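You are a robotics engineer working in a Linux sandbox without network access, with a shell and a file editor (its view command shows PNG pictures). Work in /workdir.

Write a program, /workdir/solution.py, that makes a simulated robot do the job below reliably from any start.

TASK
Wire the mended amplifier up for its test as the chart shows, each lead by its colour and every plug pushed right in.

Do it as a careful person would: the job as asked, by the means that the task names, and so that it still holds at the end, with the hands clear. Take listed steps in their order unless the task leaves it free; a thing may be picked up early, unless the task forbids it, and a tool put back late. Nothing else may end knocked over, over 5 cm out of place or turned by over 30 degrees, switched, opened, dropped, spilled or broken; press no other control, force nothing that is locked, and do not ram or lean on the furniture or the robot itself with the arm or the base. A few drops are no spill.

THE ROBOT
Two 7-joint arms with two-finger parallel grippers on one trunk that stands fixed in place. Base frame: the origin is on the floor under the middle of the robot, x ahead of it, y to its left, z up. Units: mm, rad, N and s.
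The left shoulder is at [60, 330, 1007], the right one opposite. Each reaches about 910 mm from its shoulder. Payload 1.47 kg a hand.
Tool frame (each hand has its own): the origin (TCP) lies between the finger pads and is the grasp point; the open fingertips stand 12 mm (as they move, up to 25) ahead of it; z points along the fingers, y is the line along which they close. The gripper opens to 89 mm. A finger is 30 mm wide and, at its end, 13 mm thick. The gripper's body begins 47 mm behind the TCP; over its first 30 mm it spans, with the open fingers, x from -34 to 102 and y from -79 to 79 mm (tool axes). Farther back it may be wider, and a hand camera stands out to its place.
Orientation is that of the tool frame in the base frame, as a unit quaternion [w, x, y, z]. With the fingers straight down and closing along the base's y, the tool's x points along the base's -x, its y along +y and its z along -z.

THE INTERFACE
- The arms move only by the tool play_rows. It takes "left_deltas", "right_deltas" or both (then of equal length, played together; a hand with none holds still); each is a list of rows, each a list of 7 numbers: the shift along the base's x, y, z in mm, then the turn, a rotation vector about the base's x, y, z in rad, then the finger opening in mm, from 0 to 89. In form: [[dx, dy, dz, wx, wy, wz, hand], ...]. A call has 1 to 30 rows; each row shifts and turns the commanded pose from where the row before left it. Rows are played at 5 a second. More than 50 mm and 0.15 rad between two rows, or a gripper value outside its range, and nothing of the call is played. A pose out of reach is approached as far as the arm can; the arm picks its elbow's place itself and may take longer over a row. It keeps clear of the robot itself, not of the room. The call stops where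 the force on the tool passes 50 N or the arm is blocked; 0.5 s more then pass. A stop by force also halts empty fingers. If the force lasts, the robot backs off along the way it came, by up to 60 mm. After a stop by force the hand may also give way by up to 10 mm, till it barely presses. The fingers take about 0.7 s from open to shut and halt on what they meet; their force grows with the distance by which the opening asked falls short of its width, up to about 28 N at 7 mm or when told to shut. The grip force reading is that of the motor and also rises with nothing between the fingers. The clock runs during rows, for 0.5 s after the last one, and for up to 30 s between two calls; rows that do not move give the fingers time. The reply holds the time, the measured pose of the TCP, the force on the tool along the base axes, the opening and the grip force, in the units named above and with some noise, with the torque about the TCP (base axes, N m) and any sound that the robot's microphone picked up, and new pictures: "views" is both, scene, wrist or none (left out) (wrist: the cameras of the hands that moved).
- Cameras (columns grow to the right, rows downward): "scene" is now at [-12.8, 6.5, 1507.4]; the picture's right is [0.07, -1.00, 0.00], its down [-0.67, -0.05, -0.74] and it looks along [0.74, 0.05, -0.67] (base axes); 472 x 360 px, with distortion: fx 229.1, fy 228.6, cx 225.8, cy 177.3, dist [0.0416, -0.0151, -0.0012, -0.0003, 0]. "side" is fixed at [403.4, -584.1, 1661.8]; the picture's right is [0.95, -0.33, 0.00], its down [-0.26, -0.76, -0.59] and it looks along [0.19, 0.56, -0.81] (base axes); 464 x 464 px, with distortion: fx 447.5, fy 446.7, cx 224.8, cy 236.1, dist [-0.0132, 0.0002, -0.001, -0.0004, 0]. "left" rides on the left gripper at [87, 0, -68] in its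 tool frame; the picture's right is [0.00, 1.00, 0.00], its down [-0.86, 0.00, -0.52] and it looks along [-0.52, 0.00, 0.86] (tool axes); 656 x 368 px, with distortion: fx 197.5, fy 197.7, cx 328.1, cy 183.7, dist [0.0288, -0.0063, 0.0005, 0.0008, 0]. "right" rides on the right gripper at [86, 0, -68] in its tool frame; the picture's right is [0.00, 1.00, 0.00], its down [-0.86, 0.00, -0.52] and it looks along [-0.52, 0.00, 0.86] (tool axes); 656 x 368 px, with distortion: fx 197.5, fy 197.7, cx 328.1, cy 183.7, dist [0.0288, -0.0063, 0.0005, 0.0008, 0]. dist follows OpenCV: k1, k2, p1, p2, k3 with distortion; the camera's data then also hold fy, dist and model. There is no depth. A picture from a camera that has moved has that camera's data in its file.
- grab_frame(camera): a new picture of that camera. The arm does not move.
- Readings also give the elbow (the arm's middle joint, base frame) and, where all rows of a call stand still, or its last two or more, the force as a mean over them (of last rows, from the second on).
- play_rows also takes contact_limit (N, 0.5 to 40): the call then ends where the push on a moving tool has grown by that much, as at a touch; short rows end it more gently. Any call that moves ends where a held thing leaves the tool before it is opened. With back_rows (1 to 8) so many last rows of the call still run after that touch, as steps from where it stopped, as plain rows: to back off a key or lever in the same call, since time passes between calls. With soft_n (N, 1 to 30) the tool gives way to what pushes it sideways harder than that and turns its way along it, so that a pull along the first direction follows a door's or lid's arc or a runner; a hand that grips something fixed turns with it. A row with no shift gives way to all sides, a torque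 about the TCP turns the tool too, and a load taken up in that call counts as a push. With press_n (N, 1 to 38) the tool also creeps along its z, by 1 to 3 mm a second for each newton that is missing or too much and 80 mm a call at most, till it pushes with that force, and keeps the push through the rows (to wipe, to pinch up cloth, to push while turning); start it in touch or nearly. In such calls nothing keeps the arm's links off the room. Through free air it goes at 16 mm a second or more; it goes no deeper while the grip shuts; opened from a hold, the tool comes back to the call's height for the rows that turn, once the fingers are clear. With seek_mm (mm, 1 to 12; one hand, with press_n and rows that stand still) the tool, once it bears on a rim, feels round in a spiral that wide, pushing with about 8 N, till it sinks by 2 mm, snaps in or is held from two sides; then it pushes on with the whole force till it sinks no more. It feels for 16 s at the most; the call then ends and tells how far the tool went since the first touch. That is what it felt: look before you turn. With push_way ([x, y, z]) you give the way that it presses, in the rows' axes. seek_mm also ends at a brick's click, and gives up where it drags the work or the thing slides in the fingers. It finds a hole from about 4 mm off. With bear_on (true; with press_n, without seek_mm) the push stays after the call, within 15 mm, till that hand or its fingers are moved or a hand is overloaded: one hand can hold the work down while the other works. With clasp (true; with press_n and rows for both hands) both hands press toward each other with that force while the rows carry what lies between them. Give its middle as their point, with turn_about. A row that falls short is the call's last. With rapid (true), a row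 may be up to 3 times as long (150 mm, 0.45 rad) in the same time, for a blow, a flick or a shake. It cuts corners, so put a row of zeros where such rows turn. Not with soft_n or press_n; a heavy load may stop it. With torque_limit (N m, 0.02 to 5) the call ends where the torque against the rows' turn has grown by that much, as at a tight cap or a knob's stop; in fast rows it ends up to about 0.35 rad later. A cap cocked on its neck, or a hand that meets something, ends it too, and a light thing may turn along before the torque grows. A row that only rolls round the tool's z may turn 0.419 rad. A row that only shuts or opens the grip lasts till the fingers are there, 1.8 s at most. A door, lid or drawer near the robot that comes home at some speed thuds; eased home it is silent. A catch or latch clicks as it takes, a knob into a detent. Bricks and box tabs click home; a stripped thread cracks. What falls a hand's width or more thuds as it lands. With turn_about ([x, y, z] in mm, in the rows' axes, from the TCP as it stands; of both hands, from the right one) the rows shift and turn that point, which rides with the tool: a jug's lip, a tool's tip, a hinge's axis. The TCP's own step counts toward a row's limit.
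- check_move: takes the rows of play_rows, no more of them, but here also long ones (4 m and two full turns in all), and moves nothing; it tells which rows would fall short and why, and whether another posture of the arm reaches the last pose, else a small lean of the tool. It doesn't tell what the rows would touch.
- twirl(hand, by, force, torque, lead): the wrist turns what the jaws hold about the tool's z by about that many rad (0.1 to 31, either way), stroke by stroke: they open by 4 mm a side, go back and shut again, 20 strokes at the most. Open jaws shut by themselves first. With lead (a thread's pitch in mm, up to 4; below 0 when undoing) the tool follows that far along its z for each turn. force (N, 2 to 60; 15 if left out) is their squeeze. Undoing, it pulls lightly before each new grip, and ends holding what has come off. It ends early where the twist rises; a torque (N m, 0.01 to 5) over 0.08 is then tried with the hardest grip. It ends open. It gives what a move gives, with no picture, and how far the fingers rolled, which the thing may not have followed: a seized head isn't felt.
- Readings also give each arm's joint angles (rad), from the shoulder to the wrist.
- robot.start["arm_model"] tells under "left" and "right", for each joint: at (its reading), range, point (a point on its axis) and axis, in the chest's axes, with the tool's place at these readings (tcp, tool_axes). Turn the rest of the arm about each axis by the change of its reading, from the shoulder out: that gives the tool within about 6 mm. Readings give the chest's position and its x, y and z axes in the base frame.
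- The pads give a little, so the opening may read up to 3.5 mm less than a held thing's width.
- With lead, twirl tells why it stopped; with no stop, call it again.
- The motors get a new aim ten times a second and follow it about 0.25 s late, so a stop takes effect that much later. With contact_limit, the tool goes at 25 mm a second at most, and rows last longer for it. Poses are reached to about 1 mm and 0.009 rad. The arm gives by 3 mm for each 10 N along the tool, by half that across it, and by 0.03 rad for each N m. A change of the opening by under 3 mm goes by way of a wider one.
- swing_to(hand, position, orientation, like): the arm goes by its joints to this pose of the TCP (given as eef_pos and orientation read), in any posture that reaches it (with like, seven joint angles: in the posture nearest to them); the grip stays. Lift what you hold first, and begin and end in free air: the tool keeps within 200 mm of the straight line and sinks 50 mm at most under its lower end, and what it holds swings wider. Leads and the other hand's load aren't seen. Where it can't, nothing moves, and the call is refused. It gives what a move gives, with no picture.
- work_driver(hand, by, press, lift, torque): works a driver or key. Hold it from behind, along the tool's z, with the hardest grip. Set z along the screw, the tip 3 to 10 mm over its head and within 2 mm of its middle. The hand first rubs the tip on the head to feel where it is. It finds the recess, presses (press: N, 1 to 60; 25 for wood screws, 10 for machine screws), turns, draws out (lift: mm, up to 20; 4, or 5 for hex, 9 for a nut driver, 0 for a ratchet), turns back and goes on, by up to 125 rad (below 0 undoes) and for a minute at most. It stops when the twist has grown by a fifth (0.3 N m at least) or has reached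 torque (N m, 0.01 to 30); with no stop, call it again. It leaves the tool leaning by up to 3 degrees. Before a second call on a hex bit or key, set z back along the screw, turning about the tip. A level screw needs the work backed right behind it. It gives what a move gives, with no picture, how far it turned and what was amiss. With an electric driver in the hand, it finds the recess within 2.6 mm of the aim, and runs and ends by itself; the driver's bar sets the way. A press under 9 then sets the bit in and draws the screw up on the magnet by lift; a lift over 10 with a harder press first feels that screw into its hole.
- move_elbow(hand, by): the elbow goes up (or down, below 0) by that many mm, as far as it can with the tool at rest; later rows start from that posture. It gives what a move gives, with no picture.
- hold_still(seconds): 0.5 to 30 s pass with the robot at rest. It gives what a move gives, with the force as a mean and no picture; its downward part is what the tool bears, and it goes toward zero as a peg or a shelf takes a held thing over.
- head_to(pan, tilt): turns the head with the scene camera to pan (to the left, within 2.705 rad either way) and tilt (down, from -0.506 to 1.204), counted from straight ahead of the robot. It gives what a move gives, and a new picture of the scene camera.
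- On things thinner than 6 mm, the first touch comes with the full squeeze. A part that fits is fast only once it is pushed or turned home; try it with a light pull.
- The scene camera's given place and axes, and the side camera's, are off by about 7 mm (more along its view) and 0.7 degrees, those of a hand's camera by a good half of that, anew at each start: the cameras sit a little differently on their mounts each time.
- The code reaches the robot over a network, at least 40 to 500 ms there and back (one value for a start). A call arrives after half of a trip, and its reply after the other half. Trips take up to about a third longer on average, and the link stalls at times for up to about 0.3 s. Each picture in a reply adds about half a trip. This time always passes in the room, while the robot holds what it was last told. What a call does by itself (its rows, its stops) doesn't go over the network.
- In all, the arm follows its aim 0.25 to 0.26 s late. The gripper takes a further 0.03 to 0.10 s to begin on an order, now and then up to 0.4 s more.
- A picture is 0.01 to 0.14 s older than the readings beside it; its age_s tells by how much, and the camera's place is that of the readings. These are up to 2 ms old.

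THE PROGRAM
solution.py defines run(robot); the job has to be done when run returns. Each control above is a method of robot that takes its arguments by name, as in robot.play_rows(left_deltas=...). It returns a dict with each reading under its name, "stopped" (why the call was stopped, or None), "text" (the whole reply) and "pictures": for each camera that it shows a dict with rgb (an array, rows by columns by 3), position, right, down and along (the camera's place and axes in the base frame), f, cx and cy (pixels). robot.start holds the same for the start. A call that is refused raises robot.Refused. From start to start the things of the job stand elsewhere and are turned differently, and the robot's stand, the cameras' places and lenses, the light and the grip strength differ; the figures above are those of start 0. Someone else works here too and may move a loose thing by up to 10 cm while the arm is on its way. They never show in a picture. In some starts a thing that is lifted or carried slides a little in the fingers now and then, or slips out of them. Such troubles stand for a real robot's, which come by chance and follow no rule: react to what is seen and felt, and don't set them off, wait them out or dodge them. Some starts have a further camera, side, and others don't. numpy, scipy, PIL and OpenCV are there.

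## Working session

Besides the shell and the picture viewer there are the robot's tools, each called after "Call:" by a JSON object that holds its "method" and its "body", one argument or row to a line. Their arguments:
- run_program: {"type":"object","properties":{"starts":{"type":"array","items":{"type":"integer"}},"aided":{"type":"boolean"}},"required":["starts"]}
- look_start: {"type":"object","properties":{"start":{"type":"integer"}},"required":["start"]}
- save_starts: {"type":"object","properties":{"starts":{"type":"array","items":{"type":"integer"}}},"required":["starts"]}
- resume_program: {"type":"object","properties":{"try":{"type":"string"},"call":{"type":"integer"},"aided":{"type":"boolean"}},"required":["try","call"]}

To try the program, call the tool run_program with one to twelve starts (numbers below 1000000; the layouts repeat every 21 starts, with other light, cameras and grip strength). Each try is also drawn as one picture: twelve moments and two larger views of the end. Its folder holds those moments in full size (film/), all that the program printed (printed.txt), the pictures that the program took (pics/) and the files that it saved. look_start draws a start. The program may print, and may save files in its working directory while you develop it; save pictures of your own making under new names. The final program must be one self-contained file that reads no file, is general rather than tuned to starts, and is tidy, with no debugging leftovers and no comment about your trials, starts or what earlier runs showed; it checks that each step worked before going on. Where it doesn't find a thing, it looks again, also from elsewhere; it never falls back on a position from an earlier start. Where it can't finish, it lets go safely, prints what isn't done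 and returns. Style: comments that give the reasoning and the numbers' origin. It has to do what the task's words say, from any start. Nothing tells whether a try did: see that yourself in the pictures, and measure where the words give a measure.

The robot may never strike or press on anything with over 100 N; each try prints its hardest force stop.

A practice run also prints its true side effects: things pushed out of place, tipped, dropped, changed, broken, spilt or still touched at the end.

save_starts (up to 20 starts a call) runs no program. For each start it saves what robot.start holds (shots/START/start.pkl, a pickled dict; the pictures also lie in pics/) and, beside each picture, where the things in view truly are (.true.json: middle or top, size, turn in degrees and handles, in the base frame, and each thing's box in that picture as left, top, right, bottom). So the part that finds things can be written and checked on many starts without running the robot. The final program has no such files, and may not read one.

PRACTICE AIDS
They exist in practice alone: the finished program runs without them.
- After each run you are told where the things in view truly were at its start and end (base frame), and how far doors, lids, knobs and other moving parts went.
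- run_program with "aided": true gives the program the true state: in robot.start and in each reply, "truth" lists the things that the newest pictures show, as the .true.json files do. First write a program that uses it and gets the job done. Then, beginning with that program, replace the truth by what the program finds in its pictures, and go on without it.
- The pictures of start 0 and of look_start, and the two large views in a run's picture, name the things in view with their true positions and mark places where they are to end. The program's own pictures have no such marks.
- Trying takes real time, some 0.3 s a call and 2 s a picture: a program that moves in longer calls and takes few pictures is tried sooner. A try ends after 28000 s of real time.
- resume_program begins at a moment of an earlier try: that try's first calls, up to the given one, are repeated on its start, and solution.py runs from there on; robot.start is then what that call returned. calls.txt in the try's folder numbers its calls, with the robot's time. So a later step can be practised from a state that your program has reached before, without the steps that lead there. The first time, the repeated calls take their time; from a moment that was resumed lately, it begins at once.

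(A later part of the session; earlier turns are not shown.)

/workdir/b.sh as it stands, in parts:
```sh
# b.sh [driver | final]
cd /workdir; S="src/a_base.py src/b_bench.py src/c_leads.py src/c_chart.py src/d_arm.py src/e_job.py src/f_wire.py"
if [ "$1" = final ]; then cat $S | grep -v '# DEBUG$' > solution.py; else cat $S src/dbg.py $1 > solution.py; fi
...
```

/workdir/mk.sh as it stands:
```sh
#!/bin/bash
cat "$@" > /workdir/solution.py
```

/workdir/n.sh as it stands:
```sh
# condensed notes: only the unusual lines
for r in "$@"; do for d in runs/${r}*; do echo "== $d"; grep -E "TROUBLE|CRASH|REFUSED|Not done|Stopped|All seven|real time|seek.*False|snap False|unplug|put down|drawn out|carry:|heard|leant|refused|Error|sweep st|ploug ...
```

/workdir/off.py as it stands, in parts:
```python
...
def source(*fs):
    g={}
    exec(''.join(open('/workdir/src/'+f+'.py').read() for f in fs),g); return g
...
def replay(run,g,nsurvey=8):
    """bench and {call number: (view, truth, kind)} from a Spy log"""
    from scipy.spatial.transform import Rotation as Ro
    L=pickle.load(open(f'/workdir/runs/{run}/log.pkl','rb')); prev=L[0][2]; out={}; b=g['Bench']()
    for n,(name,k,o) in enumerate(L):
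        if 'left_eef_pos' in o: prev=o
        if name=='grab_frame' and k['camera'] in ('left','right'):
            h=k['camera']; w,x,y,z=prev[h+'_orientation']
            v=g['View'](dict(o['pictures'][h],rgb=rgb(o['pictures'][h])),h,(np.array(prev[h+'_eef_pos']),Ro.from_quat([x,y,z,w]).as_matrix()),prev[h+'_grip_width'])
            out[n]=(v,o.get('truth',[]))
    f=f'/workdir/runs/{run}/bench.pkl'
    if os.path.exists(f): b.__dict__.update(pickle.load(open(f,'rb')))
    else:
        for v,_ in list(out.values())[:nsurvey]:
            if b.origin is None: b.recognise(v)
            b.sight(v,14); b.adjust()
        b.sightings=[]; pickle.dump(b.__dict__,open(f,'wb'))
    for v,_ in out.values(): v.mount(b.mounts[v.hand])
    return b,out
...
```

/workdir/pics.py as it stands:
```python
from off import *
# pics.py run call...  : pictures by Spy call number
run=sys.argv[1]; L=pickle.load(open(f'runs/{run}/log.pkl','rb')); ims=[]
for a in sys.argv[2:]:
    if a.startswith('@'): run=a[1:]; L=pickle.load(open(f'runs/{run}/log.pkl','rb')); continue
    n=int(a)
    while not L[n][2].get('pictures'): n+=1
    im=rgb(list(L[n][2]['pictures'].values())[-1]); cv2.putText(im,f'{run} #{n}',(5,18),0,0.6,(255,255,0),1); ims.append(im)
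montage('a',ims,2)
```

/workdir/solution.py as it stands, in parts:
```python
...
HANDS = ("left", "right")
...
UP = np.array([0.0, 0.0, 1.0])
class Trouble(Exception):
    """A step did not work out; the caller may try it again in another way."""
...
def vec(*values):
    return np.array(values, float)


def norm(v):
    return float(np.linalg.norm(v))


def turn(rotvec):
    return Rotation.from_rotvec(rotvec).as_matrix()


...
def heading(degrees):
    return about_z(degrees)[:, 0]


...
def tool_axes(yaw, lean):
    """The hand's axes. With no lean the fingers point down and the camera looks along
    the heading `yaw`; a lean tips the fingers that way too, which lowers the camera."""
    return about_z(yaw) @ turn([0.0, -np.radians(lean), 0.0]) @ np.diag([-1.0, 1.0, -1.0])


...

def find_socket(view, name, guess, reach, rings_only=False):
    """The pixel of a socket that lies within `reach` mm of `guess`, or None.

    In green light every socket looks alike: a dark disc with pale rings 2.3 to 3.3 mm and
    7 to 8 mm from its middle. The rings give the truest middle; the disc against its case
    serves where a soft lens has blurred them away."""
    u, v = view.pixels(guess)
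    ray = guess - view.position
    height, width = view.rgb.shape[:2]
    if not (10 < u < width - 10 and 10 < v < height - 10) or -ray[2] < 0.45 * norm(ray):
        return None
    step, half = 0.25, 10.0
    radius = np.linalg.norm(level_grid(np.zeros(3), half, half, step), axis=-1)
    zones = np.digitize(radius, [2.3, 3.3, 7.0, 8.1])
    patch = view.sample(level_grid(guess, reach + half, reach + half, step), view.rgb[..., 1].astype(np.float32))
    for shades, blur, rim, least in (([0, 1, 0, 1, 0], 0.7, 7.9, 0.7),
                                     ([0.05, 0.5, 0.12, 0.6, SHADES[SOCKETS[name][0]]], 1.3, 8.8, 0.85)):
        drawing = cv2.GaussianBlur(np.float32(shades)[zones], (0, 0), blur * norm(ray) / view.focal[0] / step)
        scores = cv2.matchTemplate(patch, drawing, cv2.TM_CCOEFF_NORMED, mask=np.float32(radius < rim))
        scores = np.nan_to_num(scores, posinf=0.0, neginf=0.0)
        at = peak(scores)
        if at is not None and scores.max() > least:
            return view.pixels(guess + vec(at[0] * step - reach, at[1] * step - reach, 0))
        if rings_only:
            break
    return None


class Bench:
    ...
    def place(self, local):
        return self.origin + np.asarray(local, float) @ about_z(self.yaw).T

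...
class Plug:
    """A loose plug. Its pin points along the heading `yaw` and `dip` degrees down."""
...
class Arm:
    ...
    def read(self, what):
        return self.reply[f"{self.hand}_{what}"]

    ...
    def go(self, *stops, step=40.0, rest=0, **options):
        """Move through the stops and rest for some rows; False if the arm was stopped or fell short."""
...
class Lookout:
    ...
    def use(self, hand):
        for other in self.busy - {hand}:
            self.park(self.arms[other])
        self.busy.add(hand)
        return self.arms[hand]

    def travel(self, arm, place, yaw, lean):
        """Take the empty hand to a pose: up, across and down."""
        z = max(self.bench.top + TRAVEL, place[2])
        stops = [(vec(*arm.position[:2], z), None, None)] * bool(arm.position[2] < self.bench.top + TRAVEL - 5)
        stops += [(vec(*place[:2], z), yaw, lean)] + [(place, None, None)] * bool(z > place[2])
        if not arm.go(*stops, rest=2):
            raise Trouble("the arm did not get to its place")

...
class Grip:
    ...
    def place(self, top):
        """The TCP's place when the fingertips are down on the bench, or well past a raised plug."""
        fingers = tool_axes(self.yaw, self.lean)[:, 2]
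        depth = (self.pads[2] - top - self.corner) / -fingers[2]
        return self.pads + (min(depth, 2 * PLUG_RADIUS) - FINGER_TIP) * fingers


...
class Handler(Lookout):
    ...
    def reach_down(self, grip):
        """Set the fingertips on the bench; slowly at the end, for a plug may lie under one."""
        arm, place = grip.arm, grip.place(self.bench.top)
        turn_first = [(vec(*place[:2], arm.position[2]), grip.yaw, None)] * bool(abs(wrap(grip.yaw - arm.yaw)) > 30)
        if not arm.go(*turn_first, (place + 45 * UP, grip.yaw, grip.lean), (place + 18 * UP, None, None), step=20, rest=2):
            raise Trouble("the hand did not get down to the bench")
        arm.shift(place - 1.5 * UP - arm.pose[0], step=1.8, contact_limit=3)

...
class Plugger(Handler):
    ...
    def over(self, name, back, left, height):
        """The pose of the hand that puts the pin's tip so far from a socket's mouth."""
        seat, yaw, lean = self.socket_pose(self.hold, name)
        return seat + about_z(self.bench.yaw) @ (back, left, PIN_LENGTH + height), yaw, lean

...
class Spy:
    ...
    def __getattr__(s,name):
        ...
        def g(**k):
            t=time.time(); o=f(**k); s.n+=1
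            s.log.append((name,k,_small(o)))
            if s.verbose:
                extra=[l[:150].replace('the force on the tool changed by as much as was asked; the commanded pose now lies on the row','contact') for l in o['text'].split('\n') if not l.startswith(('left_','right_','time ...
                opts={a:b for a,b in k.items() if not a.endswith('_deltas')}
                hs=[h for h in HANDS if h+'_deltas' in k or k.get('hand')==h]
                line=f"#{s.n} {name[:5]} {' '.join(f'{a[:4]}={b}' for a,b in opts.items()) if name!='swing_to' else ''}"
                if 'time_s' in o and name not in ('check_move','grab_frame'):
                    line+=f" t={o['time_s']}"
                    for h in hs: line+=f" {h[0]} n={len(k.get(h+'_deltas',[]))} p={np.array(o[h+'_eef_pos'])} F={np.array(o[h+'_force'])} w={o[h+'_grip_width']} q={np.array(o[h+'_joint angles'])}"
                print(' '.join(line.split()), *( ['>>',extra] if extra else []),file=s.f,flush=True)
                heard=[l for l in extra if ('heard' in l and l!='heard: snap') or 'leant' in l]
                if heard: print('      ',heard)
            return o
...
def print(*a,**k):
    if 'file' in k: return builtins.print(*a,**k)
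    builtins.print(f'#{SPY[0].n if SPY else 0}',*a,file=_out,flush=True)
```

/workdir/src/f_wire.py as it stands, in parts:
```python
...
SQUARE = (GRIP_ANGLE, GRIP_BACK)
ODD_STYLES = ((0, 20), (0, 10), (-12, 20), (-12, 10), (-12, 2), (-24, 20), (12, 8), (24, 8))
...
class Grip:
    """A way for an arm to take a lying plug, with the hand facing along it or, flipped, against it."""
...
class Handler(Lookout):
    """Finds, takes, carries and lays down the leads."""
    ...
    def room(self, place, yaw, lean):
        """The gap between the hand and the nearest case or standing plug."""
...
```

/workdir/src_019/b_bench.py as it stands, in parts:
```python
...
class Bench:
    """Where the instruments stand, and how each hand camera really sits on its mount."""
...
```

```bash
cd /workdir && cat > mock.py <<'E'
# smoke test of the job's logic with a teleporting robot
import sys,pickle,numpy as np,random,os,time
os.makedirs('/tmp/mock',exist_ok=True); src=open('/workdir/solution.py').read(); os.chdir('/tmp/mock')
g={}; exec(src,g); globals().update({k:v for k,v in g.items() if not k.startswith('__') and k!='print'})
random.seed(int(sys.argv[1]) if len(sys.argv)>1 else 0); P=float(sys.argv[2]) if len(sys.argv)>2 else 0.0
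class Fake:
    class Refused(Exception): pass
    def __init__(s):
        s.p={'left':vec(413,208,1031),'right':vec(413,-208,1031)}; s.R={h:tool_axes(0,0) for h in HANDS}; s.w={h:89 for h in HANDS}; s.start=s.rep(); s.n=0
    def rep(s,stopped=None,text='heard: snap'):
        o=dict(stopped=stopped,text=text,time_s=0,pictures={})
        for h in HANDS:
            x,y,z,w=Rotation.from_matrix(s.R[h]).as_quat()
            o.update({h+'_eef_pos':s.p[h].copy(),h+'_orientation':[w,x,y,z],h+'_grip_width':s.w[h],h+'_force':[0,0,17],h+'_joint angles':[0]*7})
        return o
    def play_rows(s,left_deltas=None,right_deltas=None,**k):
        h='left' if left_deltas else 'right'; rows=left_deltas or right_deltas; assert 1<=len(rows)<=30; s.n+=1
        for r in rows:
            assert norm(r[:3])<=50 and norm(r[3:6])<=0.15,r
            s.p[h]=s.p[h]+r[:3]; s.R[h]=turn(r[3:6])@s.R[h]
            if r[6]>0 or s.w[h]>12: s.w[h]=max(r[6],11.5) if random.random()>P else max(r[6],0.0)
            if k.get('contact_limit')==3 and abs(abs(r[2])-1.25)<0.06 and s.p[h][2]<s.stop+0.01: return s.rep('contact')
        return s.rep()
    def swing_to(s,hand,position,orientation,like):
        w,x,y,z=orientation; s.p[hand]=np.array(position); s.R[hand]=Rotation.from_quat([x,y,z,w]).as_matrix(); return s.rep()
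    def move_elbow(s,**k): return s.rep()
fake=Fake(); fake.stop=-1
J=g['Job']
def survey(self):
    self.bench.origin=vec(670,9,742); self.chart=g['KNOWN'] if 'KNOWN' in g else None
    for c,(x,y,a) in dict(red=(-73,9,86),blue=(-127,216,-68),yellow=(-134,-155,78),black=(-44,-387,-158),green=(10,366,176),white=(17,465,145),purple=(90,-300,173)).items():
        self.last_seen[c]=self.bench.place((x,y,5.5)); YAW[c]=a
YAW={}
def find(self,c):
    p=Plug(c,vec(*self.last_seen[c][:2],747.5),YAW[c],score=0.95); t=np.arange(40,200,2.0)[:,None]
    self.litter[c]=np.concatenate([p.middle-t*p.axis+a*heading(p.yaw+90)-3.5*UP for a in (-1,1)])
    return [p] if random.random()>P else []
def measure(self,grip):
    self.travel(self.use(grip.arm.hand),grip.plug.middle+120*UP,grip.yaw,0); grip.arm.grip=22
    if random.random()<P: raise Trouble('moved')
    return grip.plug
def gauge(self,arm,name): arm.go(self.over(name,-12,0,0))
def push(self,arm,name): arm.go(self.over(name,0,0,-15+3*(random.random()<P)))
J.survey,J.find,J.measure,J.gauge,J.push=survey,find,measure,gauge,push
J.look_at=lambda self,place:type('L',(),{'view':None})
g['find_socket']=lambda *a,**k: (1 if random.random()<P/5 else None)
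t=time.time(); g['run'](fake); print('calls',fake.n,'time',round(time.time()-t))
os.system("grep -cE 'TROUBLE' notes.txt; grep -c unplug notes.txt; grep -c 'put down' notes.txt; grep -A12 CRASH notes.txt; tail -4 notes.txt")
E
python3 mock.py 0 0; python3 mock.py 1 0.15; python3 mock.py 2 0.3
```

```text
0
0
3
#347    DONE speaker +
#349 check: bare [] popped False
#349 All seven leads are plugged in as the chart shows.
#349 real time 7
calls 319 time 7
13
1
12
#605    DONE amplifier SPK-
#607 check: bare [] popped False
#607 All seven leads are plugged in as the chart shows.
#607 real time 19
calls 554 time 19
54
2
35
#1186    DONE generator COM
#1188 check: bare ['amplifier IN', 'amplifier COM'] popped False
#1210 All seven leads are plugged in as the chart shows.
#1210 real time 29
calls 1091 time 29
```

Call:
{"method": "run_program", "body": {
  "starts": [8,25,24,27],
  "aided": true
}}

```text
start 8: the program ran to its end; ended at 2024 s after 801 calls; force stops 0; side effects: none; picture: runs/020_start8/film.png
truly, at the start (base frame, mm): red test lead middle [587.0, -76.0, 751.0]; red plug middle [617.0, -26.0, 748.0], turned 176.0 degrees; red plug middle [565.0, -23.0, 748.0], turned 176.0 degrees; black test lead middle [714.0, -438.0, 745.0]; black plug middle [609.0, -402.0, 748.0], turned -95.0 degrees; black plug middle [604.0, -454.0, 748.0], turned -95.0 degrees; yellow test lead middle [577.0, -209.0, 745.0]; yellow plug middle [610.0, -103.0, 748.0], turned 176.0 degrees; yellow plug middle [558.0, -100.0, 748.0], turned 176.0 degrees; green test lead middle [819.0, 404.0, 745.0]; green plug middle [712.0, 375.0, 748.0], turned -61.0 degrees; green plug middle [737.0, 330.0, 748.0], turned -61.0 degrees; blue test lead middle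 [587.0, 330.0, 745.0]; blue plug middle [542.0, 230.0, 748.0], turned -11.0 degrees; blue plug middle [593.0, 220.0, 748.0], turned -11.0 degrees; white test lead middle [753.0, 534.0, 745.0]
truly, at the end (base frame, mm): red test lead middle [696.0, 111.0, 825.0]; red plug middle [715.0, 55.0, 790.0], turned 175.0 degrees; red plug middle [670.0, 145.0, 804.0], turned 40.0 degrees; black test lead middle [703.0, 70.0, 829.0]; black plug middle [670.0, 115.0, 804.0], turned 91.0 degrees; black plug middle [715.0, 25.0, 790.0], turned -90.0 degrees; yellow test lead middle [712.0, 141.0, 821.0]; yellow plug middle [670.0, 245.0, 796.0], turned 136.0 degrees; yellow plug middle [670.0, 55.0, 790.0], turned -90.0 degrees; green test lead middle [709.0, 121.0, 820.0]; green plug middle [670.0, 25.0, 790.0], turned -88.0 degrees; green plug middle [670.0, 215.0, 796.0], turned 3.0 degrees; blue test lead middle [724.0, -84.0, 814.0]; blue plug middle [715.0, -35.0, 790.0], turned -90.0 degrees; blue plug middle [670.0, -85.0, 786.0], turned -48.0 degrees; white test lead middle [721.0, -160.0, 824.0]

start 25: the program ran to its end; ended at 1278 s after 487 calls; force stops 0; side effects: none; picture: runs/020_start25/film.png
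truly, at the start (base frame, mm): red test lead middle [530.0, 76.0, 745.0]; red plug middle [583.0, 173.0, 748.0], turned 165.0 degrees; red plug middle [533.0, 187.0, 748.0], turned 165.0 degrees; black test lead middle [747.0, -345.0, 745.0]; black plug middle [658.0, -280.0, 748.0], turned -113.0 degrees; black plug middle [638.0, -328.0, 748.0], turned -113.0 degrees; yellow test lead middle [550.0, 3.0, 745.0]; yellow plug middle [581.0, 109.0, 748.0], turned 177.0 degrees; yellow plug middle [529.0, 112.0, 748.0], turned 177.0 degrees; green test lead middle [805.0, 443.0, 745.0]; green plug middle [695.0, 456.0, 748.0], turned -83.0 degrees; green plug middle [701.0, 405.0, 748.0], turned -83.0 degrees; blue test lead middle [559.0, 396.0, 745.0]; blue plug middle [529.0, 290.0, 748.0], turned -3.0 degrees; blue plug middle [581.0, 288.0, 748.0], turned -3.0 degrees; white test lead middle [777.0, 640.0, 745.0]
truly, at the end (base frame, mm): red test lead middle [696.0, 157.0, 828.0]; red plug middle [715.0, 155.0, 790.0], turned -89.0 degrees; red plug middle [670.0, 245.0, 804.0], turned -95.0 degrees; black test lead middle [688.0, 146.0, 818.0]; black plug middle [715.0, 125.0, 790.0], turned -90.0 degrees; black plug middle [670.0, 215.0, 804.0], turned -76.0 degrees; yellow test lead middle [712.0, 235.0, 817.0]; yellow plug middle [670.0, 155.0, 790.0], turned -91.0 degrees; yellow plug middle [670.0, 345.0, 796.0], turned -47.0 degrees; green test lead middle [679.0, 197.0, 833.0]; green plug middle [670.0, 125.0, 790.0], turned -90.0 degrees; green plug middle [670.0, 315.0, 796.0], turned 143.0 degrees; blue test lead middle [709.0, 62.0, 810.0]; blue plug middle [670.0, 15.0, 786.0], turned 85.0 degrees; blue plug middle [715.0, 65.0, 790.0],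 turned -88.0 degrees; white test lead middle [720.0, -51.0, 824.0]

start 24: the program ran to its end; ended at 1236 s after 509 calls; force stops 0; side effects: none; picture: runs/020_start24/film.png
truly, at the start (base frame, mm): red test lead middle [600.0, -20.0, 745.0]; red plug middle [597.0, 91.0, 748.0], turned -143.0 degrees; red plug middle [556.0, 60.0, 748.0], turned -143.0 degrees; black test lead middle [747.0, -319.0, 745.0]; black plug middle [638.0, -333.0, 748.0], turned -72.0 degrees; black plug middle [655.0, -382.0, 748.0], turned -66.0 degrees; yellow test lead middle [508.0, -171.0, 743.0]; yellow plug middle [587.0, -94.0, 748.0], turned 148.0 degrees; yellow plug middle [543.0, -66.0, 748.0], turned 148.0 degrees; green test lead middle [759.0, 397.0, 745.0]; green plug middle [648.0, 403.0, 748.0], turned -80.0 degrees; green plug middle [657.0, 352.0, 748.0], turned -80.0 degrees; blue test lead middle [523.0, 290.0, 744.0]; blue plug middle [525.0, 179.0, 748.0], turned 14.0 degrees; blue plug middle [575.0, 192.0, 748.0], turned 14.0 degrees; white test lead middle [702.0, 491.0, 745.0]
truly, at the end (base frame, mm): red test lead middle [652.0, 157.0, 800.0]; red plug middle [670.0, 195.0, 804.0], turned 95.0 degrees; red plug middle [715.0, 105.0, 790.0], turned -99.0 degrees; black test lead middle [685.0, 150.0, 835.0]; black plug middle [715.0, 75.0, 790.0], turned -178.0 degrees; black plug middle [670.0, 165.0, 804.0], turned -180.0 degrees; yellow test lead middle [706.0, 184.0, 825.0]; yellow plug middle [670.0, 295.0, 796.0], turned 92.0 degrees; yellow plug middle [670.0, 105.0, 790.0], turned -89.0 degrees; green test lead middle [709.0, 157.0, 825.0]; green plug middle [670.0, 75.0, 790.0], turned -90.0 degrees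; green plug middle [670.0, 265.0, 796.0], turned -28.0 degrees; blue test lead middle [697.0, 0.0, 809.0]; blue plug middle [670.0, -35.0, 786.0], turned 118.0 degrees; blue plug middle [715.0, 15.0, 790.0], turned -90.0 degrees; white test lead middle [697.0, -115.0, 827.0]

start 27: the program ran to its end; ended at 1301 s after 510 calls; force stops 0; side effects: none; picture: runs/020_start27/film.png
truly, at the start (base frame, mm): red test lead middle [596.0, -59.0, 745.0]; red plug middle [614.0, 50.0, 748.0], turned -176.0 degrees; red plug middle [562.0, 47.0, 748.0], turned -176.0 degrees; black test lead middle [786.0, -475.0, 745.0]; black plug middle [693.0, -416.0, 748.0], turned -109.0 degrees; black plug middle [676.0, -466.0, 748.0], turned -109.0 degrees; yellow test lead middle [585.0, -269.0, 745.0]; yellow plug middle [619.0, -164.0, 748.0], turned 176.0 degrees; yellow plug middle [568.0, -160.0, 748.0], turned 176.0 degrees; green test lead middle [852.0, 396.0, 745.0]; green plug middle [746.0, 365.0, 748.0], turned -60.0 degrees; blue test lead middle [534.0, 285.0, 745.0]; blue plug middle [537.0, 175.0, 748.0], turned 15.0 degrees; blue plug middle [587.0, 188.0, 748.0], turned 15.0 degrees; white test lead middle [676.0, 392.0, 745.0]; white plug middle [581.0, 445.0, 748.0], turned -108.0 degrees
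truly, at the end (base frame, mm): red test lead middle [704.0, 79.0, 820.0]; red plug middle [670.0, 145.0, 804.0], turned -127.0 degrees; red plug middle [715.0, 55.0, 790.0], turned -92.0 degrees; black test lead middle [707.0, 68.0, 825.0]; black plug middle [670.0, 115.0, 804.0], turned 88.0 degrees; black plug middle [715.0, 25.0, 790.0], turned -90.0 degrees; yellow test lead middle [705.0, 143.0, 830.0]; yellow plug middle [670.0, 245.0, 796.0], turned 137.0 degrees; yellow plug middle [670.0, 55.0, 790.0], turned -91.0 degrees; green test lead middle [709.0, 108.0, 828.0]; green plug middle [670.0, 215.0, 796.0], turned 131.0 degrees; green plug middle [670.0, 25.0, 790.0], turned -88.0 degrees; blue test lead middle [719.0, -44.0, 813.0]; blue plug middle [715.0, -35.0, 790.0], turned -89.0 degrees; blue plug middle [670.0, -86.0, 786.0], turned -15.0 degrees; white test lead middle [712.0, -136.0, 818.0]
```

```bash
cd /workdir; N=60 bash n.sh 020
```

```text
== runs/020_start24
#55 rearrange inf 436.0 (595,-3,744.1 y84 d0 s1.00)
#60 put down 12 [-75.3 -27.1 130. ] 31
#61 drawn out [-186.7 -99.2 131.1] [2.6, 1.9, 0.2]
#183 seek: [-0.5 0.2 4.1] False
#193 rearrange inf inf (608,134,744.1 y104 d0 s1.00)
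#193 unplug amplifier GND
#199 ['heard: pop']
#201 put down 34 [-121.3 29.2 130. ] 175
#231 seek: [-0.4 -0. 4. ] False
#292 seek: [ 0.4 -0.1 3.1] False
#350 seek: [-1.3 0.3 4.5] False
#434 seek: [-1.1 0.2 4.1] False
#493 seek: [-1.6 0.6 3.9] False
#509 All seven leads are plugged in as the chart shows.
#509 real time 1192
== runs/020_start25
#187 seek: [1.9 0.5 4.5] False
#233 now cost 449 style (-12, 10) yaw -64
#237 put down 9 [-115.4 155.2 130. ] 316
#239 drawn out [-209.8 245.2 130. ] [0.7, 0.2, 0.0]
#279 now cost 412 style (-12, 20) yaw -170
#283 put down 22 [ 10.1 -449.7 90. ] -114
#409 now cost 412 style (-12, 20) yaw -145
#413 put down 24 [-40. 389.9 90. ] -113
#471 seek: [-3.1 0.7 4.5] False
#487 All seven leads are plugged in as the chart shows.
#487 real time 1161
== runs/020_start27
#261 now cost 435 style (-12, 20) yaw -150
#265 put down 39 [-78.4 300. 90. ] -178
#324 seek: [ 0. -3.6 13.8] False
#333 seek: [2.8 0.1 5.2] False
#372 rearrange inf inf (628,-220,743.9 y98 d0 s1.00)
#372 unplug amplifier SPK-
#378 ['heard: pop']
#380 put down 24 [-101.4 -31.3 130. ] 171
#510 All seven leads are plugged in as the chart shows.
#510 real time 1135
== runs/020_start8
#48 push: snap False proud 2.4 F 1.1 w 11.7 [-5.7 1.9 12.6] 6.3 [-8.4 3. 15.5] 4.3 [-5.6 1.1 16.5] 2.7 [-2.7 0.7 19.3] 2.4
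#60 seek: [-2.9 0.9 4. ] False
#83 rearrange inf inf None
#83 unplug amplifier V+
#91 ['heard: pop']
#93 put down 30 [-101.3 30.9 130. ] -174
#128 TROUBLE red lead: the fingers did not close on one plug
#148 rearrange 867.0 inf (613,106,744.1 y154 d0 s1.00)
#154 now cost 833 style (0, 10) yaw -177
#158 put down 50 [-130.4 155.4 90. ] 94
#175 TROUBLE red lead: the fingers did not close on one plug
#179 rearrange 631.0 inf None
#200 seek: [0.3 0.7 4.3] False
#216 rearrange inf inf None
#216 unplug amplifier V+
#222 ['heard: pop']
#224 put down 30 [-101.3 30.9 130. ] -174
#255 push: snap True proud 1.0 F -0.4 w 11.6 [-5.6 2.5 9.1] 5.4 [-5.4 2.3 14.5] 1.0*
#267 seek: [-2.9 0.5 4. ] False
#285 put down 33 [-101.7 2.6 130. ] -162
#333 put down 32 [-101.7 2.6 130. ] -162
#362 seek: [-0.9 1.1 4.4] False
#377 now cost 462 style (-24, 20) yaw -130
#381 put down 11 [-117.1 29.3 130. ] -174
#383 drawn out [-243.7 16.8 130. ] [1.0, 0.3, 0.1]
#593 seek: [-0.2 0.7 3.5] False
#607 now cost 421 style (-12, 20) yaw -154
#611 put down 22 [ 10.9 -389.1 90. ] -135
#697 seek: [-0.1 1.2 2.8] False
#756 seek: [0.1 1.2 4.3] False
#801 All seven leads are plugged in as the chart shows.
#801 real time 1790
```

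```bash
cd /workdir && s(){ cat runs/$1/notes.txt | sed 's/ \+/ /g' | cut -c1-${4:-140} | awk -F'[# ]' -v a=$2 -v b=$3 '$2>=a && $2<=b' | grep -v "look.*\[\]" | grep -vE "gauge|entry"; }; s 020_start24 20 70; echo; s 020_start24 160 215; echo; s 020_start27 335 395; echo; s 020_start8 20 385 | grep -v push
```

```text
#23 red look [-66.9 24.3] [(604,84,747.6 y127 d0 s0.97), (563,53,747.6 y127 d0 s0.97)]
#23 left takes (563,53,747.6 y127 d0 s0.97) cost -1 style (8.0, 20.0) yaw 127
#27 measured (562,53,748.0 y127 d1 s0.96) low 0.2
#27 now cost 3 style (8.0, 20.0) yaw 127
#30 take: past 4.3 width 11.5 shoulder [-17.8 -0. 25.1] angle 8.0
#30 trail at [-143. -65. 0.]
#48 push: snap True proud -0.1 F -4.1 w 11.5 [-8.8 3.1 9.7] 4.6 [-6.9 3.6 11.6] -0.1* [-7.5 2.3 13.8] -0.1* [-3.6 1.8 12.9] -0.0* [-3.4 1.9 
#51 DONE amplifier V+
#55 red look [-108. -30.] [(612,-64,747.6 y-63 d0 s0.94)]
#55 rearrange inf 436.0 (595,-3,744.1 y84 d0 s1.00)
#60 put down 12 [-75.3 -27.1 130. ] 31
#61 drawn out [-186.7 -99.2 131.1] [2.6, 1.9, 0.2]
#70 red look [-145.3 -68.1] [(575,5,747.6 y144 d0 s0.97)]
#70 left takes (575,5,747.6 y144 d0 s0.97) cost -65 style (8.0, 20.0) yaw 144

#162 black look [ -5.6 -438. ] [(667,-378,747.6 y-155 d0 s0.94), (650,-331,747.6 y-161 d0 s0.90)]
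#162 right takes (667,-378,747.6 y-155 d0 s0.94) cost 31 style (8.0, 20.0) yaw -155
#166 measured (667,-378,747.6 y-156 d-1 s0.83) low -0.3
#166 now cost 53 style (8.0, 20.0) yaw -156
#169 take: past 5.3 width 11.8 shoulder [-19. -0. 24.4] angle 7.9
#169 trail at [-143. 165. 0.]
#183 seek: [-0.5 0.2 4.1] False
#186 push: snap True proud 0.3 F 2.5 w 11.8 [-4.5 -1.9 8.6] 0.4* [-6.4 -4.7 16. ] 0.2*
#189 DONE amplifier GND
#193 black look [-108. 130.] [(596,174,747.6 y108 d0 s0.88)]
#193 rearrange inf inf (608,134,744.1 y104 d0 s1.00)
#193 unplug amplifier GND
#199 ['heard: pop']
#201 put down 34 [-121.3 29.2 130. ] 175
#210 black look [-147. 31.8] [(590,166,747.6 y72 d0 s0.85), (542,91,747.6 y-160 d0 s0.71)]
#210 left takes (590,166,747.6 y72 d0 s0.85) cost 7 style (8.0, 20.0) yaw 72
#214 measured (590,166,747.6 y72 d0 s0.83) low 0.0
#214 now cost 13 style (8.0, 20.0) yaw 72

#336 push: snap True proud 0.5 F 0.5 w 12.0 [-3.1 1.2 15.3] 4.8 [-1.6 0.5 14. ] 0.6*
#339 DONE generator COM
#343 purple look [ 4.5 -334.7] [(673,-326,747.4 y-143 d0 s0.97), (643,-283,747.4 y-143 d0 s0.96)]
#343 right takes (673,-326,747.4 y-143 d0 s0.97) cost -12 style (8.0, 20.0) yaw -143
#347 measured (674,-325,747.4 y-143 d-2 s0.96) low -0.5
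#347 now cost -12 style (8.0, 20.0) yaw -143
#350 take: past 5.3 width 11.4 shoulder [-18.8 0. 24.3] angle 7.6
#350 trail at [-143. -215. 0.]
#365 push: snap True proud -0.1 F 1.0 w 11.4 [-2.1 -2.1 9.2] -0.2* [-3. -3.2 15. ] -0.1*
#368 DONE amplifier SPK-
#372 purple look [-108. -180.] [(635,-248,747.4 y-73 d0 s0.94)]
#372 rearrange inf inf (628,-220,743.9 y98 d0 s1.00)
#372 unplug amplifier SPK-
#378 ['heard: pop']
#380 put down 24 [-101.4 -31.3 130. ] 171
#389 purple look [-125.4 -27. ] [(558,-18,747.4 y168 d0 s0.97), (635,-244,747.4 y-40 d0 s0.83)]
#389 right takes (558,-18,747.4 y168 d0 s0.97) cost -12 style (8.0, 20.0) yaw 168
#393 measured (557,-18,747.2 y168 d-0 s0.97) low -0.3
#393 now cost -12 style (8.0, 20.0) yaw 168

#21 red look [-105.7 -40.2] [(566,-32,747.6 y87 d0 s0.90), (617,-36,747.6 y86 d0 s0.86)]
#21 left takes (566,-32,747.6 y87 d0 s0.90) cost -5 style (8.0, 20.0) yaw 87
#27 measured (564,-30,747.0 y87 d-0 s0.88) low -0.6
#27 now cost -1 style (8.0, 20.0) yaw 87
#30 take: past 5.3 width 11.7 shoulder [-19.3 0. 24.5] angle 8.0
#30 trail at [-143. 155. 0.]
#60 seek: [-2.9 0.9 4. ] False
#67 DONE amplifier V+
#83 rearrange inf inf None
#83 unplug amplifier V+
#91 ['heard: pop']
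#93 put down 30 [-101.3 30.9 130. ] -174
#102 red look [-126.1 29.2] [(562,41,747.6 y-177 d0 s0.66)]
#104 red look [-90. 0.] [(562,41,747.6 y-176 d0 s0.68), (586,58,747.6 y-70 d0 s0.65)]
#106 red look [-90. 200.] [(564,40,747.6 y-179 d0 s0.68)]
#118 left takes (564,40,747.6 y-179 d0 s0.68) cost 416 style (8.0, 20.0) yaw -179
#124 measured (564,41,749.5 y-177 d1 s0.70) low 1.5
#124 now cost 383 style (8.0, 20.0) yaw -177
#126 take: past -6.5 width 22.0 shoulder [-18.4 -0. 36.3] angle 8.0
#128 TROUBLE red lead: the fingers did not close on one plug
#134 red look [-90. 0.] [(563,41,747.6 y-176 d0 s0.66)]
#136 red look [-90. 200.] [(564,40,747.6 y-179 d0 s0.67)]
#148 rearrange 867.0 inf (613,106,744.1 y154 d0 s1.00)
#148 left takes (564,40,747.6 y-179 d0 s0.67) cost 867 style (-12, 2) yaw -179
#154 measured (564,41,749.5 y-177 d1 s0.69) low 1.6
#154 now cost 833 style (0, 10) yaw -177
#157 take: past 5.2 width 12.5 shoulder [-9.6 -0. 19.8] angle -0.1
#158 put down 50 [-130.4 155.4 90. ] 94
#167 red look [-131.3 165.4] [(559,94,747.6 y-118 d0 s0.96), (537,155,747.6 y84 d0 s0.91), (533,110,747.6 y-93 d0 s0.71)]
#167 left takes (537,155,747.6 y84 d0 s0.91) cost 14 style (8.0, 20.0) yaw 84
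#171 measured (537,155,747.5 y85 d3 s0.76) low -0.9
#171 now cost 57 style (8.0, 20.0) yaw 85
#173 take: past -1.1 width 22.0 shoulder [-18.1 0. 30.7] angle 7.8
#175 TROUBLE red lead: the fingers did not close on one plug
#179 red look [-112. 85.5] [(541,152,747.6 y71 d0 s0.90), (568,94,747.6 y-110 d0 s0.69)]
#179 rearrange 631.0 inf None
#179 left takes (541,152,747.6 y71 d0 s0.90) cost 631 style (8.0, 20.0) yaw 71
#183 measured (541,153,747.6 y71 d0 s0.90) low -0.0
#183 now cost 627 style (8.0, 20.0) yaw 71
#186 take: past 5.3 width 11.8 shoulder [-20. 0. 24.5] angle 8.0
#186 trail at [-143. 155. 0.]
#200 seek: [0.3 0.7 4.3] False
#206 DONE amplifier V+
#212 red look [-90. 200.] [(638,104,747.6 y110 d0 s0.76)]
#216 red look [ 0. 420.] [(636,98,747.6 y99 d0 s0.85)]
#216 rearrange inf inf None
#216 unplug amplifier V+
#222 ['heard: pop']
#224 put down 30 [-101.3 30.9 130. ] -174
#233 red look [-125.2 29.3] [(620,99,747.6 y-26 d0 s0.92), (555,34,747.6 y-180 d0 s0.87)]
#233 left takes (555,34,747.6 y-180 d0 s0.87) cost 4 style (8.0, 20.0) yaw -180
#237 measured (555,34,748.2 y-179 d-0 s0.86) low 0.6
#237 now cost 6 style (8.0, 20.0) yaw -179
#240 take: past 5.5 width 12.2 shoulder [-20.4 -0. 24.4] angle 7.9
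#240 trail at [-143. 155. 0.]
#259 ['heard: pop']
#267 seek: [-2.9 0.5 4. ] False
#273 DONE amplifier V+
#277 red look [-108. 120.] [(619,71,747.6 y-125 d0 s0.85)]
#277 rearrange inf inf None
#277 unplug amplifier V+
#283 ['heard: pop']
#285 put down 33 [-101.7 2.6 130. ] -162
#294 red look [-124.3 -3.9] [(604,56,747.6 y17 d0 s0.93), (559,-0,747.6 y155 d0 s0.78)]
#294 left takes (604,56,747.6 y17 d0 s0.93) cost -6 style (8.0, 20.0) yaw 17
#298 measured (604,57,747.6 y17 d2 s0.93) low -0.5
#298 now cost -6 style (8.0, 20.0) yaw 17
#301 take: past 5.2 width 11.8 shoulder [-20.2 -0. 24.7] angle 8.1
#301 trail at [-143. 155. 0.]
#321 DONE amplifier V+
#325 red look [-108. 120.] [(624,54,747.6 y-116 d0 s0.95)]
#325 rearrange inf inf None
#325 unplug amplifier V+
#331 ['heard: pop']
#333 put down 32 [-101.7 2.6 130. ] -162
#342 red look [-125.3 -4.2] [(563,10,747.6 y-180 d0 s0.96), (585,48,747.6 y-48 d0 s0.82)]
#342 left takes (563,10,747.6 y-180 d0 s0.96) cost -6 style (8.0, 20.0) yaw -180
#346 measured (563,9,747.6 y-179 d1 s0.95) low -0.3
#346 now cost -6 style (8.0, 20.0) yaw -179
#349 take: past 5.3 width 12.4 shoulder [-20.3 -0. 24.6] angle 8.1
#349 trail at [-143. 155. 0.]
#362 seek: [-0.9 1.1 4.4] False
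#369 DONE amplifier V+
#373 red look [-108. 120.] [(613,52,747.6 y-130 d0 s0.96)]
#373 left takes (613,52,747.6 y-130 d0 s0.96) cost 462 style (-24, 20) yaw -130
#377 measured (613,52,748.6 y-130 d-1 s0.94) low 0.8
#377 now cost 462 style (-24, 20) yaw -130
#380 take: past 5.4 width 11.8 shoulder [-16.8 0. 18.4] angle -23.9
#381 put down 11 [-117.1 29.3 130. ] -174
#383 drawn out [-243.7 16.8 130. ] [1.0, 0.3, 0.1]
```

```bash
cd /workdir && cat > t22.py <<'E'
import re,glob,sys,numpy as np
rows=[]
for f in sorted(sum((glob.glob(f'runs/{a}*/notes.txt') for a in sys.argv[1:]),[])):
    t=open(f).read().split('\n'); m=[re.search(r'bench \[\s*([\d.]+)\s+([\d.-]+)',l) for l in t]; m=[x for x in m if x]
    if not m: continue
    o=np.array([float(m[0][1]),float(m[0][2])]); P=r'\((-?\d+),(-?\d+),[\d.]+ y(-?\d+) d-?\d+ s([\d.]+)'
    spot=None; last=None; took=None
    for l in t:
        if ' look ' in l:
            ps=[tuple(map(float,p)) for p in re.findall(P,l)]; col=l.split()[1]
            if spot is not None and done and ps:
                p=np.array(ps[0][:2])-o; side=np.sign(spot[1]-first)
                rows.append((f[5:-10],col,hand,uside,spot[0],spot[1],side,p[0]-spot[0],(p[1]-spot[1])*side,ps[0][2],ps[0][3])); spot=None
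            last=ps
        elif ' takes ' in l:
            hand=l.split()[1]; p=tuple(map(float,re.findall(P,l)[0])); oth=[q for q in last if abs(q[0]-p[0])+abs(q[1]-p[1])>20 and q[3]>0.8]
            uside=np.sign(np.cross([np.cos(np.radians(p[2])),np.sin(np.radians(p[2]))],np.array(oth[0][:2])-p[:2])) if oth else 0
            spot=None
        elif 'trail at' in l:
            spot=[float(x) for x in re.findall(r'-?[\d.]+',l.split('at')[1])[:2]]; done=False
            first=dict(red=45,black=15,blue=-45,yellow=45,green=15,purple=-45,white=-125)[col]
        elif 'DONE' in l or 'AFTER' in l: done=True
        elif 'TROUBLE' in l: spot=None
for r in sorted(rows,key=lambda r:(r[6],r[3],r[7])): print('%-13s %-6s %-5s U%+d spot %4d %4d side %+d  dx %4d  out %4d yaw %4d s %.2f'%r)
E
python3 t22.py 016 019 020 2>/dev/null
```

```text
020_start25   purple right U-1 spot -143 -215 side -1  dx   20  out  -33 yaw -132 s 0.97
020_start24   purple right U-1 spot -143 -215 side -1  dx   37  out  -37 yaw -120 s 0.97
020_start25   white  left  U-1 spot -143 -295 side -1  dx   41  out  -35 yaw -113 s 0.97
016_start3    purple right U-1 spot -143 -215 side -1  dx   42  out  -33 yaw -112 s 0.97
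016_start114  purple right U-1 spot -143 -215 side -1  dx   47  out  -23 yaw -127 s 0.97
019_start2    red    left  U-1 spot -143 -125 side -1  dx   49  out  -31 yaw -119 s 0.97
016_start109  purple right U-1 spot -143 -215 side -1  dx   53  out  -25 yaw -129 s 0.98
019_start7    red    left  U-1 spot -143  -65 side -1  dx   57  out  -18 yaw -126 s 0.97
019_start0    red    left  U-1 spot -143  -65 side -1  dx   57  out  -26 yaw -118 s 0.97
020_start27   red    left  U-1 spot -143 -105 side -1  dx   58  out  -33 yaw -129 s 0.97
019_start7    black  right U-1 spot -143  -95 side -1  dx   62  out  -24 yaw -128 s 0.95
020_start24   red    left  U-1 spot -143  -65 side -1  dx   84  out   58 yaw  -63 s 0.94
016_start3    red    left  U-1 spot -143  -65 side -1  dx   85  out   36 yaw  -55 s 0.97
020_start27   purple right U-1 spot -143 -215 side -1  dx  108  out   42 yaw  -73 s 0.94
016_start109  white  left  U+0 spot -143 -295 side -1  dx   61  out  -48 yaw -120 s 0.97
020_start27   purple right U+1 spot -143 -215 side -1  dx  -11  out   -6 yaw -119 s 0.97
016_start113  purple right U+1 spot -143 -215 side -1  dx   11  out  -59 yaw -128 s 0.97
020_start8    white  left  U+1 spot -143 -235 side -1  dx   37  out  -54 yaw -120 s 0.96
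016_start113  white  left  U+1 spot -143 -235 side -1  dx   39  out  -46 yaw -119 s 0.95
016_start114  white  left  U+1 spot -143 -235 side -1  dx   40  out  -51 yaw -119 s 0.98
016_start3    green  left  U+1 spot -143 -155 side -1  dx   41  out  -32 yaw -107 s 0.98
020_start27   white  left  U+1 spot -143 -235 side -1  dx   41  out  -53 yaw -118 s 0.96
020_start24   white  left  U+1 spot -143 -295 side -1  dx   42  out  -40 yaw -117 s 0.96
020_start8    purple right U+1 spot -143 -215 side -1  dx   44  out  -59 yaw -117 s 0.97
016_start114  red    left  U+1 spot -143  -85 side -1  dx   49  out  -53 yaw -117 s 0.97
016_start3    white  left  U+1 spot -143 -295 side -1  dx   58  out  -56 yaw -111 s 0.96
019_start2    black  right U-1 spot -143  225 side +1  dx   29  out  -43 yaw  125 s 0.92
020_start8    red    left  U-1 spot -143  155 side +1  dx   34  out -122 yaw -177 s 0.66
016_start113  yellow left  U-1 spot -143  215 side +1  dx   39  out  -51 yaw  116 s 0.95
016_start114  yellow right U-1 spot -143  215 side +1  dx   41  out  -57 yaw  113 s 0.95
020_start8    yellow left  U-1 spot -143  215 side +1  dx   42  out  -59 yaw  117 s 0.94
020_start27   yellow right U-1 spot -143  215 side +1  dx   42  out  -57 yaw  113 s 0.89
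020_start24   yellow left  U-1 spot -143  215 side +1  dx   44  out  -45 yaw  119 s 0.96
020_start8    black  right U-1 spot -143  185 side +1  dx   46  out  -42 yaw  120 s 0.89
019_start6    black  right U-1 spot -143  125 side +1  dx   47  out  -52 yaw  118 s 0.91
019_start0    black  right U-1 spot -143  125 side +1  dx   48  out  -56 yaw  120 s 0.79
016_start3    blue   left  U-1 spot -143  125 side +1  dx   48  out  -55 yaw  118 s 0.97
016_start109  blue   left  U-1 spot -143  125 side +1  dx   48  out  -54 yaw  118 s 0.97
020_start27   black  right U-1 spot -143  185 side +1  dx   48  out  -53 yaw  117 s 0.94
016_start3    black  right U-1 spot -143  165 side +1  dx   49  out  -47 yaw  115 s 0.92
020_start25   blue   left  U-1 spot -143  105 side +1  dx   49  out  -49 yaw  122 s 0.97
016_start113  black  right U-1 spot -143  205 side +1  dx   52  out  -56 yaw  123 s 0.91
020_start24   blue   left  U-1 spot -143  125 side +1  dx   53  out  -56 yaw  116 s 0.96
020_start24   black  right U-1 spot -143  165 side +1  dx   68  out  -50 yaw  108 s 0.88
020_start8    red    left  U-1 spot -143  155 side +1  dx   85  out -111 yaw -130 s 0.96
020_start8    red    left  U-1 spot -143  155 side +1  dx   91  out  -92 yaw -125 s 0.85
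016_start113  red    left  U-1 spot -143  155 side +1  dx  110  out  -85 yaw -180 s 0.71
020_start27   green  left  U+0 spot -143  185 side +1  dx   45  out  -50 yaw   96 s 0.97
020_start24   black  left  U+0 spot -143  185 side +1  dx   55  out  -54 yaw  -94 s 0.95
020_start8    red    left  U+0 spot -143  155 side +1  dx   96  out -109 yaw -116 s 0.95
016_start113  red    left  U+0 spot -143  155 side +1  dx  100  out  -71 yaw -163 s 0.75
016_start113  red    left  U+0 spot -143  155 side +1  dx  104  out -109 yaw -160 s 0.67
016_start3    purple left  U+0 spot -143  215 side +1  dx  109  out -546 yaw  161 s 0.97
020_start8    red    left  U+0 spot -143  155 side +1  dx  110  out  -59 yaw  110 s 0.76
019_start6    black  left  U+1 spot -143  125 side +1  dx    6  out  -87 yaw  123 s 0.92
016_start114  green  left  U+1 spot -143  185 side +1  dx   24  out  -38 yaw  122 s 0.97
019_start6    blue   left  U+1 spot -143  165 side +1  dx   28  out  -43 yaw  134 s 0.97
020_start25   green  left  U+1 spot -143  185 side +1  dx   29  out  -25 yaw  124 s 0.97
016_start113  blue   left  U+1 spot -143  165 side +1  dx   35  out  -31 yaw  138 s 0.91
016_start114  blue   left  U+1 spot -143  125 side +1  dx   37  out  -39 yaw  122 s 0.97
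020_start8    green  left  U+1 spot -143  185 side +1  dx   37  out  -25 yaw  121 s 0.97
016_start113  green  left  U+1 spot -143  205 side +1  dx   39  out  -21 yaw  112 s 0.96
020_start24   green  left  U+1 spot -143  185 side +1  dx   42  out  -24 yaw  121 s 0.97
016_start109  green  left  U+1 spot -143  185 side +1  dx   42  out  -25 yaw  122 s 0.97
020_start25   black  right U+1 spot -143  125 side +1  dx   49  out  -28 yaw  123 s 0.80
020_start8    blue   left  U+1 spot -143  125 side +1  dx   50  out  -35 yaw  127 s 0.97
019_start0    blue   left  U+1 spot -143  125 side +1  dx   50  out  -26 yaw  122 s 0.97
020_start27   blue   left  U+1 spot -143  125 side +1  dx   52  out  -32 yaw  124 s 0.97
019_start7    blue   right U+1 spot -143  125 side +1  dx   53  out  -31 yaw  126 s 0.97
019_start2    blue   left  U+1 spot -143  125 side +1  dx   53  out  -28 yaw  123 s 0.97
016_start109  black  right U+1 spot -143  125 side +1  dx   53  out  -27 yaw  122 s 0.92
020_start25   red    left  U+1 spot -135  155 side +1  dx   54  out  -32 yaw  124 s 0.97
016_start109  red    left  U+1 spot -143  155 side +1  dx   55  out  -41 yaw  125 s 0.97
016_start109  yellow left  U+1 spot -143  215 side +1  dx   55  out  -56 yaw  111 s 0.95
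016_start114  black  right U+1 spot -143  185 side +1  dx   56  out  -67 yaw  125 s 0.90
020_start25   yellow left  U+1 spot -143  215 side +1  dx   70  out  -62 yaw  116 s 0.96
```

```bash
cd /workdir && cat > t23.py <<'E'
from off import *
g=source('a_base','b_bench','c_leads','c_chart','d_arm','e_job'); exec(open('src/f_wire.py').read().replace('# DEBUG\n','\n'),g); globals().update({k:v for k,v in g.items() if not k.startswith('__')})
H=Handler.__new__(Handler); H.bench=Bench(); H.bench.origin=vec(0,0,0); H.filled={}
for x,y,a in ((-58,-124,-63),(-74,114,108),(-35,-257,-73),(-34,89,99),(-51,62,-125),(-46,45,-116),(-57,43,-130),(-33,70,180),(-41,53,-140),(-43,84,-163),(-80,100,122),(-85,-60,-128)):
    out=[]
    for skew in (0,15,25):
        best=[]
        for st in ODD_STYLES+((-24,14),(-32,13),(32,13)):
            for sk in (skew,-skew):
                p=Plug('red',vec(x,y,5.5),a); gr=Grip(None,p,st); gr.yaw+=sk
                best.append((round(H.room(gr.place(0),gr.yaw,gr.lean),1),st,sk))
        out.append(max(best))
    p=Plug('red',vec(x,y,5.5),a); gr=Grip(None,p,SQUARE)
    print((x,y,a),round(H.room(gr.place(0),gr.yaw,gr.lean),1),out)
E
python3 t23.py | sed 's/np.float64//g'
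```

```text
(-58, -124, -63) 0.6 [((2.2), (32, 13), 0), ((6.8), (32, 13), 15), ((8.5), (32, 13), 25)]
(-74, 114, 108) 0.0 [((7.2), (-32, 13), 0), ((14.2), (-32, 13), 15), ((20.2), (-32, 13), 25)]
(-35, -257, -73) 0.0 [((0.0), (32, 13), 0), ((0.0), (32, 13), 15), ((0.9), (-12, 2), -25)]
(-34, 89, 99) 0.0 [((0.0), (32, 13), 0), ((0.0), (32, 13), 15), ((0.0), (32, 13), 25)]
(-51, 62, -125) 0.0 [((1.1), (-32, 13), 0), ((3.2), (-32, 13), -15), ((5.5), (-32, 13), -25)]
(-46, 45, -116) 0.0 [((0.0), (32, 13), 0), ((0.0), (32, 13), 15), ((0.0), (32, 13), 25)]
(-57, 43, -130) 0.0 [((7.1), (-32, 13), 0), ((10.4), (-32, 13), -15), ((13.0), (-32, 13), -25)]
(-33, 70, 180) 0.0 [((5.8), (-12, 2), 0), ((0.1), (-12, 2), 15), ((0.0), (32, 13), 25)]
(-41, 53, -140) 0.0 [((0.0), (32, 13), 0), ((1.9), (-12, 2), -15), ((5.1), (-12, 2), -25)]
(-43, 84, -163) 0.0 [((8.1), (-12, 2), 0), ((14.4), (-12, 2), -15), ((12.1), (-12, 2), -25)]
(-80, 100, 122) 0.0 [((20.1), (-32, 13), 0), ((29.3), (-32, 13), 15), ((33.6), (-32, 13), 25)]
(-85, -60, -128) 7.6 [((30.8), (-32, 13), 0), ((37.9), (-32, 13), -15), ((40.4), (-32, 13), -25)]
```

```bash
cd /workdir && ls runs/020_start8 runs/020_start8/pics | head -20; python3 pics.py 020_start8 21 71 277 325
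```

```text
runs/020_start8:
bench.pkl
calls.log
calls.txt
film
film.png
log.pkl
notes.txt
pics
printed.txt
solution.py

runs/020_start8/pics:
000_left.json
000_left.png
000_right.json
000_right.png
000_scene.json
000_scene.png
000_side.json
```

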